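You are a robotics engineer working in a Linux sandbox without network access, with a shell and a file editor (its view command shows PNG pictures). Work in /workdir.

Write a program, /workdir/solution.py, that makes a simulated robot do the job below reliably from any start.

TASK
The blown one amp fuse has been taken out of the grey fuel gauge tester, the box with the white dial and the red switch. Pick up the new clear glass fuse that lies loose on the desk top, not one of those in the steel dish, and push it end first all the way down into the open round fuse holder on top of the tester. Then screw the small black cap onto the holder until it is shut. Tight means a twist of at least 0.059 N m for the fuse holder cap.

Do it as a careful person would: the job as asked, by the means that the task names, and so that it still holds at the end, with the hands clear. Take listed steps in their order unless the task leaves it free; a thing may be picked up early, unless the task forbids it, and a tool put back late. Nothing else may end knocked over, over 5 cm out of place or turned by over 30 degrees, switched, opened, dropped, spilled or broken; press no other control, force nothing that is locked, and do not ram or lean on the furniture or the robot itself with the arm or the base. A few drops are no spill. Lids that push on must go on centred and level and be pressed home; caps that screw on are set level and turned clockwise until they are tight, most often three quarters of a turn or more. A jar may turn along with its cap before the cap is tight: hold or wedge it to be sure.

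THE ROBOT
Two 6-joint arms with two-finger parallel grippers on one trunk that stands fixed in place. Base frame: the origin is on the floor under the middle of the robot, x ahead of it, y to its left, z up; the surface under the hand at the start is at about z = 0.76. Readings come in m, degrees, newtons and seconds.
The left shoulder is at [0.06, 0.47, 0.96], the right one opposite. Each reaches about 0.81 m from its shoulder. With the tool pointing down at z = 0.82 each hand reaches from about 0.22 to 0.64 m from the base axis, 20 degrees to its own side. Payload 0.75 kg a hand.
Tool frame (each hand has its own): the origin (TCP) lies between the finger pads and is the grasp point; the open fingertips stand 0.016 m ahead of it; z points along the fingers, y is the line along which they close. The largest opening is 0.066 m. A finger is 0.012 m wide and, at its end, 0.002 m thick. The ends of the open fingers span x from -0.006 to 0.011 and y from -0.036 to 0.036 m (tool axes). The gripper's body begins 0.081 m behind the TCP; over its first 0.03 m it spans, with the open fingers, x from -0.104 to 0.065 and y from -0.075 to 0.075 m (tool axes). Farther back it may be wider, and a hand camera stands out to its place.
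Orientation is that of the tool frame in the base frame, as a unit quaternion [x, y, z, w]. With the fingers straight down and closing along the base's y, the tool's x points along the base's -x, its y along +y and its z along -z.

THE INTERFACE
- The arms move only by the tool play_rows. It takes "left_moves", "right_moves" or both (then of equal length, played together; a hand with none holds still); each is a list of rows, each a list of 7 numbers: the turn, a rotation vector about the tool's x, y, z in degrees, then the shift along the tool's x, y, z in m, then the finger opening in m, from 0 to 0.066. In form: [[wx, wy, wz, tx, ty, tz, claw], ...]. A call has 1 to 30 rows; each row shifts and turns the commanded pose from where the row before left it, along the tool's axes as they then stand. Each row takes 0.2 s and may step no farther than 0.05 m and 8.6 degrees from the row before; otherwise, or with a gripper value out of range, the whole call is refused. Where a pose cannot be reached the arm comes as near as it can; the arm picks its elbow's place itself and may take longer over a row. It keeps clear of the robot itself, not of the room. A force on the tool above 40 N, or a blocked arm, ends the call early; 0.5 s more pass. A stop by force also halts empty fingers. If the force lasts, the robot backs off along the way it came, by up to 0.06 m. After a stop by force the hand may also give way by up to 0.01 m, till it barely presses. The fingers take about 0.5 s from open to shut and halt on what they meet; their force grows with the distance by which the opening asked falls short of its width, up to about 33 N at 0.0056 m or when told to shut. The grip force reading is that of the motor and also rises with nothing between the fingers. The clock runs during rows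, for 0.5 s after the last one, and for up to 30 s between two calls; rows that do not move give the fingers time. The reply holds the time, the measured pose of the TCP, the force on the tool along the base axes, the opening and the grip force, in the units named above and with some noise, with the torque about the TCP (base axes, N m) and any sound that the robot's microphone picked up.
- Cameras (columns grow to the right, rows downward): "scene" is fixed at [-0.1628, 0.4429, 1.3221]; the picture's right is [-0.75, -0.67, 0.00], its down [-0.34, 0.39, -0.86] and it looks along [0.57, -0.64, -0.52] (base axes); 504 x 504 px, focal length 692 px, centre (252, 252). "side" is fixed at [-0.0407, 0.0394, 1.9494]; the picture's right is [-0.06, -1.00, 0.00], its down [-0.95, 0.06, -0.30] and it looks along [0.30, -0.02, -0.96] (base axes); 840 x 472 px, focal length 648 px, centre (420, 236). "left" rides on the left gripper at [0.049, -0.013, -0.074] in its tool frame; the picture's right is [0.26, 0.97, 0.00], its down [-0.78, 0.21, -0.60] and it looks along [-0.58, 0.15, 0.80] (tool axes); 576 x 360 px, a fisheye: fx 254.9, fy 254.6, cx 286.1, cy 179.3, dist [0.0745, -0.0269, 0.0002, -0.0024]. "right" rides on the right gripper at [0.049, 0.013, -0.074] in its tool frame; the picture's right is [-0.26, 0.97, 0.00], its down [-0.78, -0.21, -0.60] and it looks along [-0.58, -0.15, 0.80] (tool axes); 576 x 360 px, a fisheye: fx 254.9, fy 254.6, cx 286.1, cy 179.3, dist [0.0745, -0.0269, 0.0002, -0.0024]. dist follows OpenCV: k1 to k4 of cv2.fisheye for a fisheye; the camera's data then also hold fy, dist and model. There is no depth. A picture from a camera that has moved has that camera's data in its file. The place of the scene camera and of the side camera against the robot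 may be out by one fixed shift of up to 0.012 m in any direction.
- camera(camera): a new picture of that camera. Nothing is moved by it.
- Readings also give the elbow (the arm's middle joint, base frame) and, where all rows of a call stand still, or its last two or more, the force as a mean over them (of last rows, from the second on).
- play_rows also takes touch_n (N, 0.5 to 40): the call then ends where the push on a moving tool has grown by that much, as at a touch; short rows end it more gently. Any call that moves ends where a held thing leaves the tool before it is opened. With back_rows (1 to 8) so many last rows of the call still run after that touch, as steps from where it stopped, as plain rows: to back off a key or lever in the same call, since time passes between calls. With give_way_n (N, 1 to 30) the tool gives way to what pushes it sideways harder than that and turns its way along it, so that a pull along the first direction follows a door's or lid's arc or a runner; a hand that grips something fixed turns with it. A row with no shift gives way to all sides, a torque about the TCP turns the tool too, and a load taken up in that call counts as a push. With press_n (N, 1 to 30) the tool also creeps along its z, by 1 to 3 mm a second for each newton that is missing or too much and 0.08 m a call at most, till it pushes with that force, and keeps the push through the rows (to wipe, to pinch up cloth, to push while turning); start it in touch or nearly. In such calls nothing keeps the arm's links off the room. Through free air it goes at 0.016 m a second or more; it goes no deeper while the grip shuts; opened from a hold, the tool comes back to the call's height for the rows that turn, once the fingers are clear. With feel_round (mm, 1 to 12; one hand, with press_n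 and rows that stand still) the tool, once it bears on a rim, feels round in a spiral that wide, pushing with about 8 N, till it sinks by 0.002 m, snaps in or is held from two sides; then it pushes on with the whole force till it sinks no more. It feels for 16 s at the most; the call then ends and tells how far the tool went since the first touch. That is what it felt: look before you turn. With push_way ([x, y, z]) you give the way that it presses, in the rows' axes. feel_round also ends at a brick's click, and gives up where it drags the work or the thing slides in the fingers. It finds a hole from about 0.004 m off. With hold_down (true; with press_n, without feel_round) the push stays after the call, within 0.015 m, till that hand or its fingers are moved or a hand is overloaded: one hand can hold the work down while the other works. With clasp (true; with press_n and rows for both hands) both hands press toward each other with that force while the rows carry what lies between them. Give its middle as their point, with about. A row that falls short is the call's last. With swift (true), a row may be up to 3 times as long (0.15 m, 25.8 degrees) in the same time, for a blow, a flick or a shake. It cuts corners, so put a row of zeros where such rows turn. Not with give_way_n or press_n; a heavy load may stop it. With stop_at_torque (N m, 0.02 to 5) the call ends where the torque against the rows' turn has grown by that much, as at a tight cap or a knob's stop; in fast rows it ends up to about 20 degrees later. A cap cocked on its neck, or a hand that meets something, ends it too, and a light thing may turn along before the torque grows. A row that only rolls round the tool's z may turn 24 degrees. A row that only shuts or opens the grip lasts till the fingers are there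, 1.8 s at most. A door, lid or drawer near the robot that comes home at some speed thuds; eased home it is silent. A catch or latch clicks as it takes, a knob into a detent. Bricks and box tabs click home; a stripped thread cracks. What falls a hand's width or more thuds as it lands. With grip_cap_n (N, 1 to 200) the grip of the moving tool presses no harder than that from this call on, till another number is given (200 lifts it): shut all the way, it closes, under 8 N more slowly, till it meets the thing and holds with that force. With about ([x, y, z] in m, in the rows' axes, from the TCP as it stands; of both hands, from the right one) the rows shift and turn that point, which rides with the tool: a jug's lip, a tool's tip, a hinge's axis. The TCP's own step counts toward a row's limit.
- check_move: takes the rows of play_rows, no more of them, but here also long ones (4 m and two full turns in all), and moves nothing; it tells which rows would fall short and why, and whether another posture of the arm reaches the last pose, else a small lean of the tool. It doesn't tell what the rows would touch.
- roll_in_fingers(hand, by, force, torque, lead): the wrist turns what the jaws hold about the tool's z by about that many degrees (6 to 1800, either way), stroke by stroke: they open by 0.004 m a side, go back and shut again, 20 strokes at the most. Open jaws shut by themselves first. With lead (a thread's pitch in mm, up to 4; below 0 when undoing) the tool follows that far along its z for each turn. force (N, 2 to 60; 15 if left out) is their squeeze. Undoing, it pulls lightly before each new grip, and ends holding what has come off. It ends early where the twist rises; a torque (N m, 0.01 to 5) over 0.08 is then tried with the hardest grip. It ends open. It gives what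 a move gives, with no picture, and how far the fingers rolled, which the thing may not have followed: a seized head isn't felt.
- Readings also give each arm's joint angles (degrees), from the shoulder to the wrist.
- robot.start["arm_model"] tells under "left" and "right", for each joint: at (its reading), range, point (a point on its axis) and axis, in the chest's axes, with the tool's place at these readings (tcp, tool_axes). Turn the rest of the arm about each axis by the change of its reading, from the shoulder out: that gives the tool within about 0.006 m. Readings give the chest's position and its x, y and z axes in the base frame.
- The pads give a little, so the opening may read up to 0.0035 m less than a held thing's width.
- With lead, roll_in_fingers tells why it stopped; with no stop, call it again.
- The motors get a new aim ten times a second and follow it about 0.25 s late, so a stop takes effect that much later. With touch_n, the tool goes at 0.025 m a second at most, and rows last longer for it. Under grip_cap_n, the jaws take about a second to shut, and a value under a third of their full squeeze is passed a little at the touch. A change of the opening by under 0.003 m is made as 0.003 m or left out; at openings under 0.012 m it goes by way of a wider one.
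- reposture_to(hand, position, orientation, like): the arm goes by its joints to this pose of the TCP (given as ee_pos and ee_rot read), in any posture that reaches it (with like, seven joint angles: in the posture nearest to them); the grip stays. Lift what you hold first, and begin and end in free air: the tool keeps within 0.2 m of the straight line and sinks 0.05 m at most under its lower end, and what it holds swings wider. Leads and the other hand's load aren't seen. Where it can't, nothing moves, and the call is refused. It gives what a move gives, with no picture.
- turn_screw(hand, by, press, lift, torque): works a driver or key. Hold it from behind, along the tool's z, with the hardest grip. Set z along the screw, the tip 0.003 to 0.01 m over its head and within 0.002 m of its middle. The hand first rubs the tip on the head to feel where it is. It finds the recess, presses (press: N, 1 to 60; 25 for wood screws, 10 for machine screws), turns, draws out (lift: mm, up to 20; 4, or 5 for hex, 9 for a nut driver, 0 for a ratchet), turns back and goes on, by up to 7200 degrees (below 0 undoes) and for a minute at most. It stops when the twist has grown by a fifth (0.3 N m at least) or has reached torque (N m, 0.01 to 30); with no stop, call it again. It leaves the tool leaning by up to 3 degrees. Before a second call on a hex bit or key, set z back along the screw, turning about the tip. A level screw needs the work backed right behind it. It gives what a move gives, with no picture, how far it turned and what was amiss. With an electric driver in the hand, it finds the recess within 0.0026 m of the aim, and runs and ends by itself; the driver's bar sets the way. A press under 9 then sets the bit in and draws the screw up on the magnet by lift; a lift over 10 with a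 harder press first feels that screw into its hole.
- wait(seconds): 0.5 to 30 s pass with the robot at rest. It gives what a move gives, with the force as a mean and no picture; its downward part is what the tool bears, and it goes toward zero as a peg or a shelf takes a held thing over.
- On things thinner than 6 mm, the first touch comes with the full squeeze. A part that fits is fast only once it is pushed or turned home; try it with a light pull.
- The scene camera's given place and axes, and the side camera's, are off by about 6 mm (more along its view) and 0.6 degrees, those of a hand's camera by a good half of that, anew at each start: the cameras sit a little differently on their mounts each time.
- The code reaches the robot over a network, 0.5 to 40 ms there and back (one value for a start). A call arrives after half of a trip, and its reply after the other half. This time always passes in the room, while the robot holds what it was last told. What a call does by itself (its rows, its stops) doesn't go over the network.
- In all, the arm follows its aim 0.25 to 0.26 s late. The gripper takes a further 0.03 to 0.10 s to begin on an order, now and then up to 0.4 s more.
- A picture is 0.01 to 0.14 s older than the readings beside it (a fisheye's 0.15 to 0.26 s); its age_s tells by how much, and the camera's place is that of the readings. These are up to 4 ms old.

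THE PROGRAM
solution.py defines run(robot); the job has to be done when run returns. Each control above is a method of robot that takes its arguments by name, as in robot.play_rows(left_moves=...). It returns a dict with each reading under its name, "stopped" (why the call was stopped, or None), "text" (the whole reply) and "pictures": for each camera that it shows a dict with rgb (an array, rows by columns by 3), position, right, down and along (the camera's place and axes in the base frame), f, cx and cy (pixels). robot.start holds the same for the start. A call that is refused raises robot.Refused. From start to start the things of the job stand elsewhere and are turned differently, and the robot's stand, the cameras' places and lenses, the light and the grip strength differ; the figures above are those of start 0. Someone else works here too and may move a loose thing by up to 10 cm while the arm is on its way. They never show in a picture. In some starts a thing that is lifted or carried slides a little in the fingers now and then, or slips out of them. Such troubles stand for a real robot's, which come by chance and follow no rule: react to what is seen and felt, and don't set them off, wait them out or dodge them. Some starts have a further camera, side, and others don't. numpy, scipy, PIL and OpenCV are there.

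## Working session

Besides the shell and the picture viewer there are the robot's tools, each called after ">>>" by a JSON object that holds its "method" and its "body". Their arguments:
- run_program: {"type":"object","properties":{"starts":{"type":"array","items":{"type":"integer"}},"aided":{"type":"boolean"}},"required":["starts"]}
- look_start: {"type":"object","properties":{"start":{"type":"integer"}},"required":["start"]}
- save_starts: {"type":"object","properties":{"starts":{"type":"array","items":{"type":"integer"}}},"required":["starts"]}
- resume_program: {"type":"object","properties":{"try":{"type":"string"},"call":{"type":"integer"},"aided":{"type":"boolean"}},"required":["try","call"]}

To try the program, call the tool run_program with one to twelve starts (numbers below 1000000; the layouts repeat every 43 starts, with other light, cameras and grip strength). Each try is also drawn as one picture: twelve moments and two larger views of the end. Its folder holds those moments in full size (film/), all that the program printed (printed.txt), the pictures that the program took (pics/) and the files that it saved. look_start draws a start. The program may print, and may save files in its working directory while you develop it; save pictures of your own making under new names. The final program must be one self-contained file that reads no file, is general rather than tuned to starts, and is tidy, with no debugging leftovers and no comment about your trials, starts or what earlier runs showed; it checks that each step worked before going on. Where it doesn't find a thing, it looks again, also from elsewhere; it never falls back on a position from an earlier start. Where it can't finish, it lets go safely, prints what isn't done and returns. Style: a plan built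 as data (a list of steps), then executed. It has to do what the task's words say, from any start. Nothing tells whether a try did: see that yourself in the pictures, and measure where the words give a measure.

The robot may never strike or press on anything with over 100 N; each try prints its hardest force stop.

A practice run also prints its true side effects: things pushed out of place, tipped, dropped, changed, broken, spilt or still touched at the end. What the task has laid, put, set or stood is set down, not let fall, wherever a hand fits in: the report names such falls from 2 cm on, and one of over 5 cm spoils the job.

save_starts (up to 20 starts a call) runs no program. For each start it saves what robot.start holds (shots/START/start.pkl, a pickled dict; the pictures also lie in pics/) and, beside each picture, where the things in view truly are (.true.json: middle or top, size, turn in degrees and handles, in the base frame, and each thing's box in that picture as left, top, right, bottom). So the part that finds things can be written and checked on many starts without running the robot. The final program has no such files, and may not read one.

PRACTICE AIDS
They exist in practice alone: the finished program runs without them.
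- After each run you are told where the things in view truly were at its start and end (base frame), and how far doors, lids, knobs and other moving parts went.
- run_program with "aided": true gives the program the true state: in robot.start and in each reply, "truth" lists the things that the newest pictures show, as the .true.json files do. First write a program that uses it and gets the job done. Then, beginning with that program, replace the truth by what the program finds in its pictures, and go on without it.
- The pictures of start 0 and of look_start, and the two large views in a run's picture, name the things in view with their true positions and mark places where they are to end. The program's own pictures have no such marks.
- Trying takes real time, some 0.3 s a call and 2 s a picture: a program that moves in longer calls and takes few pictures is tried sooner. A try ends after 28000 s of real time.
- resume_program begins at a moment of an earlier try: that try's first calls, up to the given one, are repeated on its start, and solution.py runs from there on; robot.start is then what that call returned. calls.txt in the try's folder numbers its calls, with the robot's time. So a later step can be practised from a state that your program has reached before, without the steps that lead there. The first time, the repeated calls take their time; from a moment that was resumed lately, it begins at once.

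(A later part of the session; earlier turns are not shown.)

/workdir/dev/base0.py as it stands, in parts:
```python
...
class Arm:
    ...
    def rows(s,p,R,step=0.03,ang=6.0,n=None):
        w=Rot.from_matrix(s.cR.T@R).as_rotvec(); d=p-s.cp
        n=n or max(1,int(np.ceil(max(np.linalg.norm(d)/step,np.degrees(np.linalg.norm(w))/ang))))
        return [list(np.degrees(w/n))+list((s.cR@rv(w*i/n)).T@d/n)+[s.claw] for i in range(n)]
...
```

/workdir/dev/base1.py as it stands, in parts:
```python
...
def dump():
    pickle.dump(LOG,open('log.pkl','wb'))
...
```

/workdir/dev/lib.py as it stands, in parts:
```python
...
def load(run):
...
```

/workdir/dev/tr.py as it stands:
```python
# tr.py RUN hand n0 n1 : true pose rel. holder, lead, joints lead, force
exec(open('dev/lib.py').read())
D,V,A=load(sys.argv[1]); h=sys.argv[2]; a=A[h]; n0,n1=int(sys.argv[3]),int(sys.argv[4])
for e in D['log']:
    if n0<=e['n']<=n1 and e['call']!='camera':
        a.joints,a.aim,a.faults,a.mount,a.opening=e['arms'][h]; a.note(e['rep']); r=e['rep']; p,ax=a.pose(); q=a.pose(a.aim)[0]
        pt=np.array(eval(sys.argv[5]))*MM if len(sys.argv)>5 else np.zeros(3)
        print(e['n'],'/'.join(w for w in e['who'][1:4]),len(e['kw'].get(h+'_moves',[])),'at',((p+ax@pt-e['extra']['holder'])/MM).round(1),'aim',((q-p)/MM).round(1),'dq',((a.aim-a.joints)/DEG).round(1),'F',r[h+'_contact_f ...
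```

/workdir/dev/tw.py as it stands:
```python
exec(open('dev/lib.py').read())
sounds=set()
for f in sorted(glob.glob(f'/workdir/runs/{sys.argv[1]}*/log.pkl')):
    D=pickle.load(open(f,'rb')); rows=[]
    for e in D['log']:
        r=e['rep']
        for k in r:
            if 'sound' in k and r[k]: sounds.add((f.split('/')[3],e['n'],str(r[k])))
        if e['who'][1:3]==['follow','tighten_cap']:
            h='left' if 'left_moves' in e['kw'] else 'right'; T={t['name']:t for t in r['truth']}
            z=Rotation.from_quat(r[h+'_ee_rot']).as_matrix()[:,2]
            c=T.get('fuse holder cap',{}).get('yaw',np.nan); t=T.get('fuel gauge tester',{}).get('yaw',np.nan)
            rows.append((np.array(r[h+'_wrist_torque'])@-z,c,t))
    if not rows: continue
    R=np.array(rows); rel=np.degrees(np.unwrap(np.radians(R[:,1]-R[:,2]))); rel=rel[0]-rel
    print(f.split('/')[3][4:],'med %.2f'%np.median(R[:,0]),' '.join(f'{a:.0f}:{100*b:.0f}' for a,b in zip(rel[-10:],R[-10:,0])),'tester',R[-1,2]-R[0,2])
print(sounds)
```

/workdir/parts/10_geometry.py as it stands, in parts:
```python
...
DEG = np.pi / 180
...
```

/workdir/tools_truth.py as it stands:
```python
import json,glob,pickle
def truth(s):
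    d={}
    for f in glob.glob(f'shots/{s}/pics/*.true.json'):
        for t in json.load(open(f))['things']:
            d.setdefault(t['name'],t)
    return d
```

```bash
cd /workdir && sed -i "s/if e\['who'\]\[1:3\]==\['follow','tighten_cap'\]:/if e['n']>0 and [w for w in e['who'] if w!='_play2'][1:3]==['follow','tighten_cap']:/; s/f'{a:.0f}:{100\*b:.0f}' for a,b in zip(rel\[-10:\],R\[-10:,0\])/f'{a:.0f}:{100*b:.0f}({c:.0f})' for a,b,c in zip(rel[-10:],R[-10:,0],R[-10:,2]-R[0,2])/" dev/tw.py && python3 dev/tw.py '02[79]'; python3 dev/tr.py 029_start46 left 380 432 | awk 'NR%3==0' | cut -c1-150
```

```text
start44 med 0.03 137:6(0) 142:6(0) 146:2(0) 152:4(0) 157:5(0) 161:9(0) 166:9(0) 171:14(0) 175:18(0) 180:28(0) tester 0.0
start46 med 0.06 172:-2(-2) 177:12(-2) 182:6(-2) 187:7(-2) 192:10(-2) 196:15(-3) 201:9(-3) 204:19(-4) 203:26(-9) 204:28(-12) tester -12.0
start53 med 0.02 141:10(0) 146:-0(0) 151:11(0) 156:9(0) 160:8(0) 165:5(0) 169:11(0) 174:11(0) 179:15(0) 179:33(-2) tester -2.0
start59 med 0.01 139:-4(1) 143:-0(1) 148:2(1) 153:2(1) 157:0(1) 162:7(1) 166:10(1) 171:14(1) 176:13(1) 177:22(1) tester 1.0
set()
382 _play2/follow/shift 1 at [-2.4  4.9 29.6] aim [-0.8  1.2 -4.6] dq [-0.   0.3  0.4  0.1 -0.4 -0.1] F [-4.3, 5.5, 4.1] o 31.0 
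385 _play2/grip/tighten_cap 2 at [-1.7  4.9 24.9] aim [-0.3  0.2 -2.7] dq [ 0.   0.2  0.3 -0.1 -0.5  0. ] F [-5.0, 8.3, 2.5] o 14.8 
388 _play2/follow/tighten_cap 1 at [-0.2  3.1 22.7] aim [-1.1  2.2 -5.6] dq [ 0.1  0.5  0.4 -0.2 -0.2  0.5] F [-1.5, 2.4, 3.5] o 14.8 
391 _play2/follow/tighten_cap 1 at [ 0.3  3.6 21.2] aim [-0.6  1.5 -4. ] dq [ 0.1  0.4  0.2 -0.2 -0.1  0.8] F [-2.9, 4.3, 4.1] o 14.8 
394 _play2/follow/tighten_cap 1 at [ 1.7  3.9 20.1] aim [-1.   0.9 -2.9] dq [ 0.1  0.3  0.1 -0.3  0.1  1. ] F [-2.4, 4.5, 1.4] o 14.6 
397 _play2/follow/tighten_cap 1 at [ 2.1  4.4 20.1] aim [-0.6 -0.2 -2.8] dq [ 0.   0.4 -0.1 -0.3  0.   0.9] F [-7.8, 11.6, 0.0] o 14.6 
400 _play2/follow/tighten_cap 1 at [ 2.3  3.9 19.8] aim [-0.1 -0.5 -2.5] dq [ 0.   0.5 -0.3 -0.2  0.2  0.7] F [-4.2, 6.1, 0.8] o 14.6 
403 _play2/follow/tighten_cap 1 at [ 3.1  3.  19.7] aim [-0.4 -0.5 -2.4] dq [-0.   0.4 -0.2 -0.1  0.1  0.8] F [-10.2, 13.7, -0.2] o 14.6 
406 _play2/follow/tighten_cap 1 at [ 3.4  1.9 19.5] aim [-0.6 -0.4 -2.2] dq [-0.   0.4 -0.3 -0.2  0.2  0.7] F [2.0, -3.1, 4.1] o 14.6 
409 _play2/follow/tighten_cap 1 at [ 3.5  0.6 19.7] aim [-0.7 -0.1 -2.4] dq [-0.   0.4 -0.2 -0.2  0.1  0.7] F [-2.8, 4.4, 5.0] o 14.6 
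412 _play2/follow/tighten_cap 1 at [ 2.9 -0.5 19.7] aim [-0.4  0.1 -2.4] dq [ 0.   0.4 -0.1 -0.2  0.1  0.8] F [-0.5, 0.5, 4.3] o 14.6 
415 _play2/follow/tighten_cap 1 at [ 1.7 -0.9 19.5] aim [ 0.2 -0.4 -2.3] dq [ 0.   0.4 -0.2 -0.  -0.   0.5] F [-0.5, 1.5, 1.6] o 14.6 
418 _play2/follow/tighten_cap 1 at [ 0.6 -2.1 19.4] aim [ 0.5  0.2 -2.1] dq [ 0.   0.3 -0.2  0.2  0.   0.3] F [-3.5, 2.3, 2.3] o 14.6 
421 _play2/follow/tighten_cap 1 at [-0.5 -2.8 19.4] aim [ 0.7  0.4 -2.1] dq [ 0.   0.3 -0.1  0.1 -0.1  0.6] F [-3.6, 4.5, 2.6] o 14.6 
424 _play2/follow/tighten_cap 1 at [-1.5 -3.3 19.1] aim [ 0.7  0.7 -1.9] dq [ 0.1  0.2  0.   0.1 -0.1  0.6] F [1.9, -3.6, 4.5] o 14.6 
427 _play2/follow/tighten_cap 1 at [-2.  -3.4 19.3] aim [ 0.2  0.9 -2.1] dq [ 0.1  0.1  0.2 -0.1 -0.2  1.2] F [-1.6, 2.6, 3.2] o 14.6 
430 _play2/follow/tighten_cap 1 at [-2.1 -3.7 19.2] aim [-0.7  1.6 -2.1] dq [ 0.  -0.   0.5  0.  -0.4  1.2] F [3.2, -5.6, 4.4] o 14.6 
```

```bash
cd /workdir && cat > dev/tw2.py <<'EOF'
exec(open('dev/lib.py').read())
S={}
for f in sorted(glob.glob(f'/workdir/runs/0[2-9][0-9]*/log.pkl')):
    if f.split('/')[3]<'022': continue
    D=pickle.load(open(f,'rb')); rows=[]
    for e in D['log']:
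        r=e['rep']
        if e['n']>0 and [w for w in e['who'] if w!='_play2'][1:3]==['follow','tighten_cap'] and 'truth' in r:
            h='left' if 'left_moves' in e['kw'] else 'right'; T={t['name']:t for t in r['truth']}
            z=Rotation.from_quat(r[h+'_ee_rot']).as_matrix()[:,2]
            c=T.get('fuse holder cap',{}).get('yaw',np.nan); t=T.get('fuel gauge tester',{}).get('yaw',np.nan)
            rows.append((np.array(r[h+'_wrist_torque'])@-z,c,t))
    if rows: S[f.split('/')[3]]=np.array(rows)
pickle.dump(S,open('/tmp/tw.pkl','wb'))
for k,R in S.items():
    t=R[:,0]; two=[t[i-1:i+1].mean()-np.median(t[:i+1]) for i in range(10,len(t))]
    print(k,len(t),'free max %.2f'%max(two[:-7],default=0),np.round(two[-7:],2),'tester',(R[-4:,2]-R[0,2]))
EOF
python3 dev/tw2.py
```

```text
022_start0 35 free max 0.04 [0.06 0.06 0.03 0.02 0.06 0.11 0.15] tester [0. 0. 0. 0.]
022_start1 39 free max 0.02 [0.01 0.03 0.06 0.05 0.07 0.06 0.17] tester [ 0.  0.  0. -2.]
022_start3 38 free max 0.08 [-0.02 -0.02  0.02  0.02  0.05  0.09  0.13] tester [0. 0. 0. 0.]
022_start4 39 free max 0.06 [0.04 0.   0.05 0.06 0.03 0.07 0.13] tester [0. 0. 0. 0.]
022_start5 36 free max 0.04 [0.01 0.01 0.01 0.02 0.05 0.1  0.12] tester [0. 0. 0. 0.]
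022_start6 36 free max 0.05 [0.03 0.03 0.06 0.05 0.07 0.1  0.12] tester [0. 0. 0. 0.]
023_start10 34 free max 0.05 [0.1  0.03 0.04 0.11 0.1  0.12 0.18] tester [0. 0. 0. 0.]
023_start22 38 free max 0.05 [-0.    0.03  0.07  0.08  0.11  0.14  0.18] tester [ 0.  0.  0. -2.]
023_start7 38 free max 0.02 [-0.02 -0.02  0.03  0.08  0.11  0.12  0.15] tester [ 0.  0.  0. -1.]
023_start8 34 free max 0.03 [0.01 0.06 0.08 0.09 0.13 0.14 0.24] tester [ 0.  0.  0. -1.]
024_start11 35 free max 0.02 [0.03 0.04 0.08 0.08 0.11 0.15 0.24] tester [0. 0. 0. 0.]
024_start16 37 free max 0.06 [-0.01 -0.    0.01  0.04  0.06  0.15  0.25] tester [-3. -3. -4. -5.]
024_start26 37 free max 0.03 [-0.05  0.04  0.08  0.1   0.1   0.1   0.17] tester [0. 0. 0. 0.]
024_start9 36 free max 0.03 [0.06 0.04 0.05 0.03 0.05 0.13 0.24] tester [ 0.  0.  0. -3.]
025_start55 39 free max 0.05 [-0.    0.01  0.03  0.06  0.08  0.11  0.18] tester [ 0.  0.  0. -1.]
025_start57 39 free max 0.03 [0.02 0.05 0.08 0.09 0.09 0.11 0.16] tester [0. 0. 0. 0.]
025_start58 38 free max 0.05 [-0.01  0.01  0.06  0.07  0.08  0.09  0.19] tester [0. 0. 0. 0.]
025_start60 35 free max 0.03 [0.09 0.1  0.04 0.07 0.09 0.12 0.19] tester [0. 0. 0. 0.]
025_start61 37 free max 0.04 [-0.    0.02  0.05  0.08  0.1   0.07  0.2 ] tester [0. 0. 0. 0.]
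025_start62 38 free max 0.05 [0.06 0.09 0.08 0.08 0.11 0.13 0.19] tester [0. 0. 0. 0.]
025_start63 36 free max 0.04 [0.03 0.07 0.08 0.07 0.07 0.11 0.21] tester [0. 0. 0. 0.]
026_start56 39 free max 0.03 [0.03 0.06 0.04 0.03 0.07 0.18 0.27] tester [ 0.  0. -2. -7.]
026_start64 37 free max 0.02 [0.03 0.04 0.05 0.07 0.07 0.13 0.2 ] tester [0. 0. 0. 0.]
026_start66 35 free max 0.05 [0.05 0.06 0.08 0.09 0.1  0.13 0.15] tester [0. 0. 0. 0.]
026_start67 39 free max 0.04 [ 0.   -0.    0.02  0.07  0.09  0.11  0.18] tester [0. 0. 0. 0.]
026_start68 35 free max 0.04 [0.02 0.03 0.06 0.07 0.09 0.1  0.19] tester [ 0.  0.  0. -2.]
026_start70 40 free max 0.05 [0.02 0.06 0.09 0.04 0.11 0.12 0.2 ] tester [0. 0. 0. 0.]
026_start71 40 free max 0.02 [-0.01  0.02  0.04  0.06  0.12  0.14  0.21] tester [0. 0. 0. 0.]
026_start72 38 free max 0.02 [0.01 0.01 0.03 0.08 0.09 0.15 0.21] tester [ 0.  0.  0. -2.]
027_start44 38 free max 0.07 [0.01 0.03 0.05 0.07 0.09 0.13 0.2 ] tester [0. 0. 0. 0.]
029_start46 45 free max 0.07 [0.01 0.03 0.07 0.06 0.08 0.16 0.21] tester [ -3.  -4.  -9. -12.]
029_start53 40 free max 0.06 [0.09 0.07 0.05 0.06 0.09 0.11 0.22] tester [ 0.  0.  0. -2.]
029_start59 39 free max 0.03 [0.02 0.01 0.03 0.08 0.12 0.13 0.17] tester [1. 1. 1. 1.]
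```

```bash
cd /workdir && cat > dev/h8.py <<'EOF'
exec(open('dev/lib.py').read())
D,V,A=load('029_start50'); last=None
for e in D['log']:
    if e['n']>280 and (e['call']=='camera' or e['rep'].get('stopped')):
        key=[w for w in e['who'] if w not in('look','views_of','<genexpr>','_play2','follow','sweep','<listcomp>','run','<module>')][:3]
        if key!=last: print(e['n'],e['kw'].get('camera'),key,e['extra']['holder'].round(3),round(float(e['extra']['yaw'])/DEG),e['rep'].get('stopped') and 'STOP')
        last=key
EOF
python3 dev/h8.py | head -70;  python3 dev/tr.py 029_start50 left 466 482 | cut -c1-170
```

```text
284 left ['sight_tester', 'use', 'fetch'] [0.44 0.05 0.81] 46 None
287 left ['search', 'fetch', 'seat_cap'] [0.44 0.05 0.81] 45 None
290 scene ['overview', 'search', 'fetch'] [0.44 0.05 0.81] 45 None
294 left ['confirm', 'fetch', 'seat_cap'] [0.44 0.05 0.81] 45 None
307 left ['search', 'fetch', 'seat_cap'] [0.44 0.05 0.81] 45 None
316 scene ['overview', 'search', 'fetch'] [0.44 0.05 0.81] 45 None
320 left ['confirm', 'fetch', 'seat_cap'] [0.44 0.05 0.81] 45 None
331 left ['search', 'fetch', 'seat_cap'] [0.44 0.05 0.81] 45 None
337 scene ['overview', 'search', 'fetch'] [0.44 0.05 0.81] 45 None
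341 left ['confirm', 'fetch', 'seat_cap'] [0.44 0.05 0.81] 45 None
353 left ['search', 'fetch', 'seat_cap'] [0.44 0.05 0.81] 45 None
359 scene ['overview', 'search', 'fetch'] [0.44 0.05 0.81] 45 None
363 left ['confirm', 'fetch', 'seat_cap'] [0.44 0.05 0.81] 45 None
376 left ['search', 'fetch', 'seat_cap'] [0.44 0.05 0.81] 45 None
387 scene ['overview', 'search', 'fetch'] [0.44 0.05 0.81] 45 None
392 right ['sight_tester', 'use', 'fetch'] [0.44 0.05 0.81] 45 None
395 right ['confirm', 'fetch', 'seat_cap'] [0.44 0.05 0.81] 46 None
407 right ['search', 'fetch', 'seat_cap'] [0.44 0.05 0.81] 46 None
414 scene ['overview', 'search', 'fetch'] [0.44 0.05 0.81] 46 None
418 right ['confirm', 'fetch', 'seat_cap'] [0.44 0.05 0.81] 46 None
432 right ['search', 'fetch', 'seat_cap'] [0.44 0.05 0.81] 46 None
435 scene ['overview', 'search', 'fetch'] [0.44 0.05 0.81] 46 None
440 left ['sight_tester', 'use', 'fetch'] [0.44 0.05 0.81] 46 None
443 left ['confirm', 'fetch', 'seat_cap'] [0.44 0.05 0.81] 45 None
456 left ['search', 'fetch', 'seat_cap'] [0.44 0.05 0.81] 45 None
459 scene ['overview', 'search', 'fetch'] [0.44 0.05 0.81] 45 None
464 left ['confirm', 'fetch', 'seat_cap'] [0.44 0.05 0.81] 45 None
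470 left ['orient_cap', 'fetch', 'seat_cap'] [0.44 0.05 0.81] 45 None
471 None ['play', 'travel', 'search'] [0.44 0.05 0.81] 45 STOP
481 left ['search', 'fetch', 'seat_cap'] [0.44 0.05 0.81] 45 None
484 scene ['overview', 'search', 'fetch'] [0.44 0.05 0.81] 45 None
488 left ['confirm', 'fetch', 'seat_cap'] [0.44 0.05 0.81] 45 None
501 left ['search', 'fetch', 'seat_cap'] [0.44 0.05 0.81] 45 None
510 scene ['overview', 'search', 'fetch'] [0.44 0.05 0.81] 45 None
514 left ['confirm', 'fetch', 'seat_cap'] [0.44 0.05 0.81] 45 None
525 left ['search', 'fetch', 'seat_cap'] [0.44 0.05 0.81] 45 None
528 scene ['overview', 'search', 'fetch'] [0.44 0.05 0.81] 45 None
532 left ['confirm', 'fetch', 'seat_cap'] [0.44 0.05 0.81] 45 None
544 left ['search', 'fetch', 'seat_cap'] [0.44 0.05 0.81] 45 None
550 scene ['overview', 'search', 'fetch'] [0.44 0.05 0.81] 45 None
554 left ['confirm', 'fetch', 'seat_cap'] [0.44 0.05 0.81] 45 None
566 left ['search', 'fetch', 'seat_cap'] [0.44 0.05 0.81] 45 None
572 scene ['overview', 'search', 'fetch'] [0.44 0.05 0.81] 45 None
576 left ['confirm', 'fetch', 'seat_cap'] [0.44 0.05 0.81] 45 None
589 left ['search', 'fetch', 'seat_cap'] [0.44 0.05 0.81] 45 None
596 scene ['overview', 'search', 'fetch'] [0.44 0.05 0.81] 45 None
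601 right ['sight_tester', 'use', 'fetch'] [0.44 0.05 0.81] 45 None
604 right ['confirm', 'fetch', 'seat_cap'] [0.44 0.05 0.81] 46 None
616 right ['search', 'fetch', 'seat_cap'] [0.44 0.05 0.81] 46 None
619 scene ['overview', 'search', 'fetch'] [0.44 0.05 0.81] 46 None
624 left ['sight_tester', 'use', 'fetch'] [0.44 0.05 0.81] 46 None
627 left ['confirm', 'fetch', 'seat_cap'] [0.44 0.05 0.81] 45 None
640 left ['search', 'fetch', 'seat_cap'] [0.44 0.05 0.81] 45 None
647 scene ['overview', 'search', 'fetch'] [0.44 0.05 0.81] 45 None
651 left ['confirm', 'fetch', 'seat_cap'] [0.44 0.05 0.81] 45 None
665 left ['search', 'fetch', 'seat_cap'] [0.44 0.05 0.81] 45 None
677 scene ['overview', 'search', 'fetch'] [0.44 0.05 0.81] 45 None
682 left ['confirm', 'fetch', 'seat_cap'] [0.44 0.05 0.81] 45 None
685 left ['search', 'fetch', 'seat_cap'] [0.44 0.05 0.81] 45 None
688 scene ['overview', 'search', 'fetch'] [0.44 0.05 0.81] 45 None
692 left ['confirm', 'fetch', 'seat_cap'] [0.44 0.05 0.81] 45 None
706 left ['search', 'fetch', 'seat_cap'] [0.44 0.05 0.81] 45 None
709 scene ['overview', 'search', 'fetch'] [0.44 0.05 0.81] 45 None
713 left ['confirm', 'fetch', 'seat_cap'] [0.44 0.05 0.81] 45 None
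725 left ['search', 'fetch', 'seat_cap'] [0.44 0.05 0.81] 45 None
734 scene ['overview', 'search', 'fetch'] [0.44 0.05 0.81] 45 None
738 left ['search', 'fetch', 'seat_cap'] [0.44 0.05 0.81] 45 None
741 scene ['overview', 'search', 'fetch'] [0.44 0.05 0.81] 45 None
745 left ['confirm', 'fetch', 'seat_cap'] [0.44 0.05 0.81] 45 None
757 left ['search', 'fetch', 'seat_cap'] [0.44 0.05 0.81] 45 None
466 views_of/confirm/fetch 0 at [216.  -13.   81.3] aim [-46.6 -31.2  -5.2] dq [-4.5 -7.6 15.9  3.5 -7.9 -6.1] F [-5.3, 4.2, 4.0] o 0.0 
468 _play2/follow/sweep 1 at [215.8 -13.1  81.1] aim [-46.4 -31.1  -5. ] dq [-4.5 -7.6 15.9  3.5 -7.9 -6.1] F [-4.7, 4.0, 2.8] o 0.0 
469 orient_cap/fetch/seat_cap 0 at [215.7 -13.1  80.9] aim [-46.3 -31.1  -4.8] dq [-4.5 -7.6 15.9  3.5 -7.9 -6.1] F [-5.4, 4.2, 2.9] o 0.0 
471 _play2/follow/sweep 27 at [247.   53.3  52.3] aim [-51.5 535.9  23.9] dq [ 45.3 -31.4  56.1  28.  -22.3 -34.6] F [-23.6, 14.7, -0.9] o 0.0 STOP
472 _play2/follow/sweep 30 at [265.4 105.6  34. ] aim [-69.8 483.6  42.1] dq [ 41.2 -30.6  51.8  26.  -20.7 -31.8] F [-17.0, 9.4, 0.1] o 0.0 STOP
473 _play2/grip/let_go 2 at [265.  105.9  33.9] aim [ 0.4 -0.3  0.1] dq [ 0.  -0.   0.2 -0.  -0.4 -0. ] F [-20.4, 11.9, -0.8] o 15.0 
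474 _play2/follow/glide 3 at [264.9 105.9  43.2] aim [ 3.3 -1.9 25.2] dq [ 0.  -1.8 -0.4 -0.2  0.2  0. ] F [-3.5, 2.7, -8.4] o 15.0 
475 _play2/follow/glide 3 at [266.  105.1  57.2] aim [ 2.  -1.  23.2] dq [ 0.1 -2.   0.2 -0.3 -0.1  0. ] F [16.9, -8.8, -6.7] o 15.0 
476 _play2/follow/glide 3 at [265.1 105.4  62.6] aim [ 2.7 -1.2 27.8] dq [ 0.1 -2.4  0.3 -0.2 -0.3 -0.1] F [-2.9, 1.7, -8.7] o 15.0 
477 _play2/follow/glide 1 at [265.  105.3  74.5] aim [ 2.4 -0.8 26.7] dq [ 0.1 -2.1 -0.  -0.1 -0.1 -0.1] F [-0.3, 0.0, -9.6] o 15.0 
478 _play2/follow/sweep 6 at [244.7  71.3  73.5] aim [-63.3 -85.3   2.6] dq [-7.9 -4.3  9.1 -1.4 -8.2  1.3] F [-21.7, 15.2, -2.6] o 15.0 STOP
479 _play2/follow/sweep 9 at [183.7  -9.2  58.1] aim [-2.4 -4.8 18.1] dq [-0.4 -1.9  0.8 -0.2 -0.6 -0.1] F [27.1, -23.9, -4.9] o 15.0 
480 views_of/search/fetch 0 at [183.7  -9.3  58.4] aim [-2.4 -4.7 17.8] dq [-0.4 -1.8  0.8 -0.2 -0.5 -0.1] F [23.7, -19.9, -4.0] o 15.0 
482 _play2/follow/sweep 28 at [-165.2  339.9  271.1] aim [-2.  -1.4 -1. ] dq [-0.6  0.5 -0.2  0.1  0.9 -1.2] F [11.1, -5.1, 6.5] o 15.0 Exception ignored on flushing sys.stdout:
BrokenPipeError: [Errno 32] Broken pipe
```

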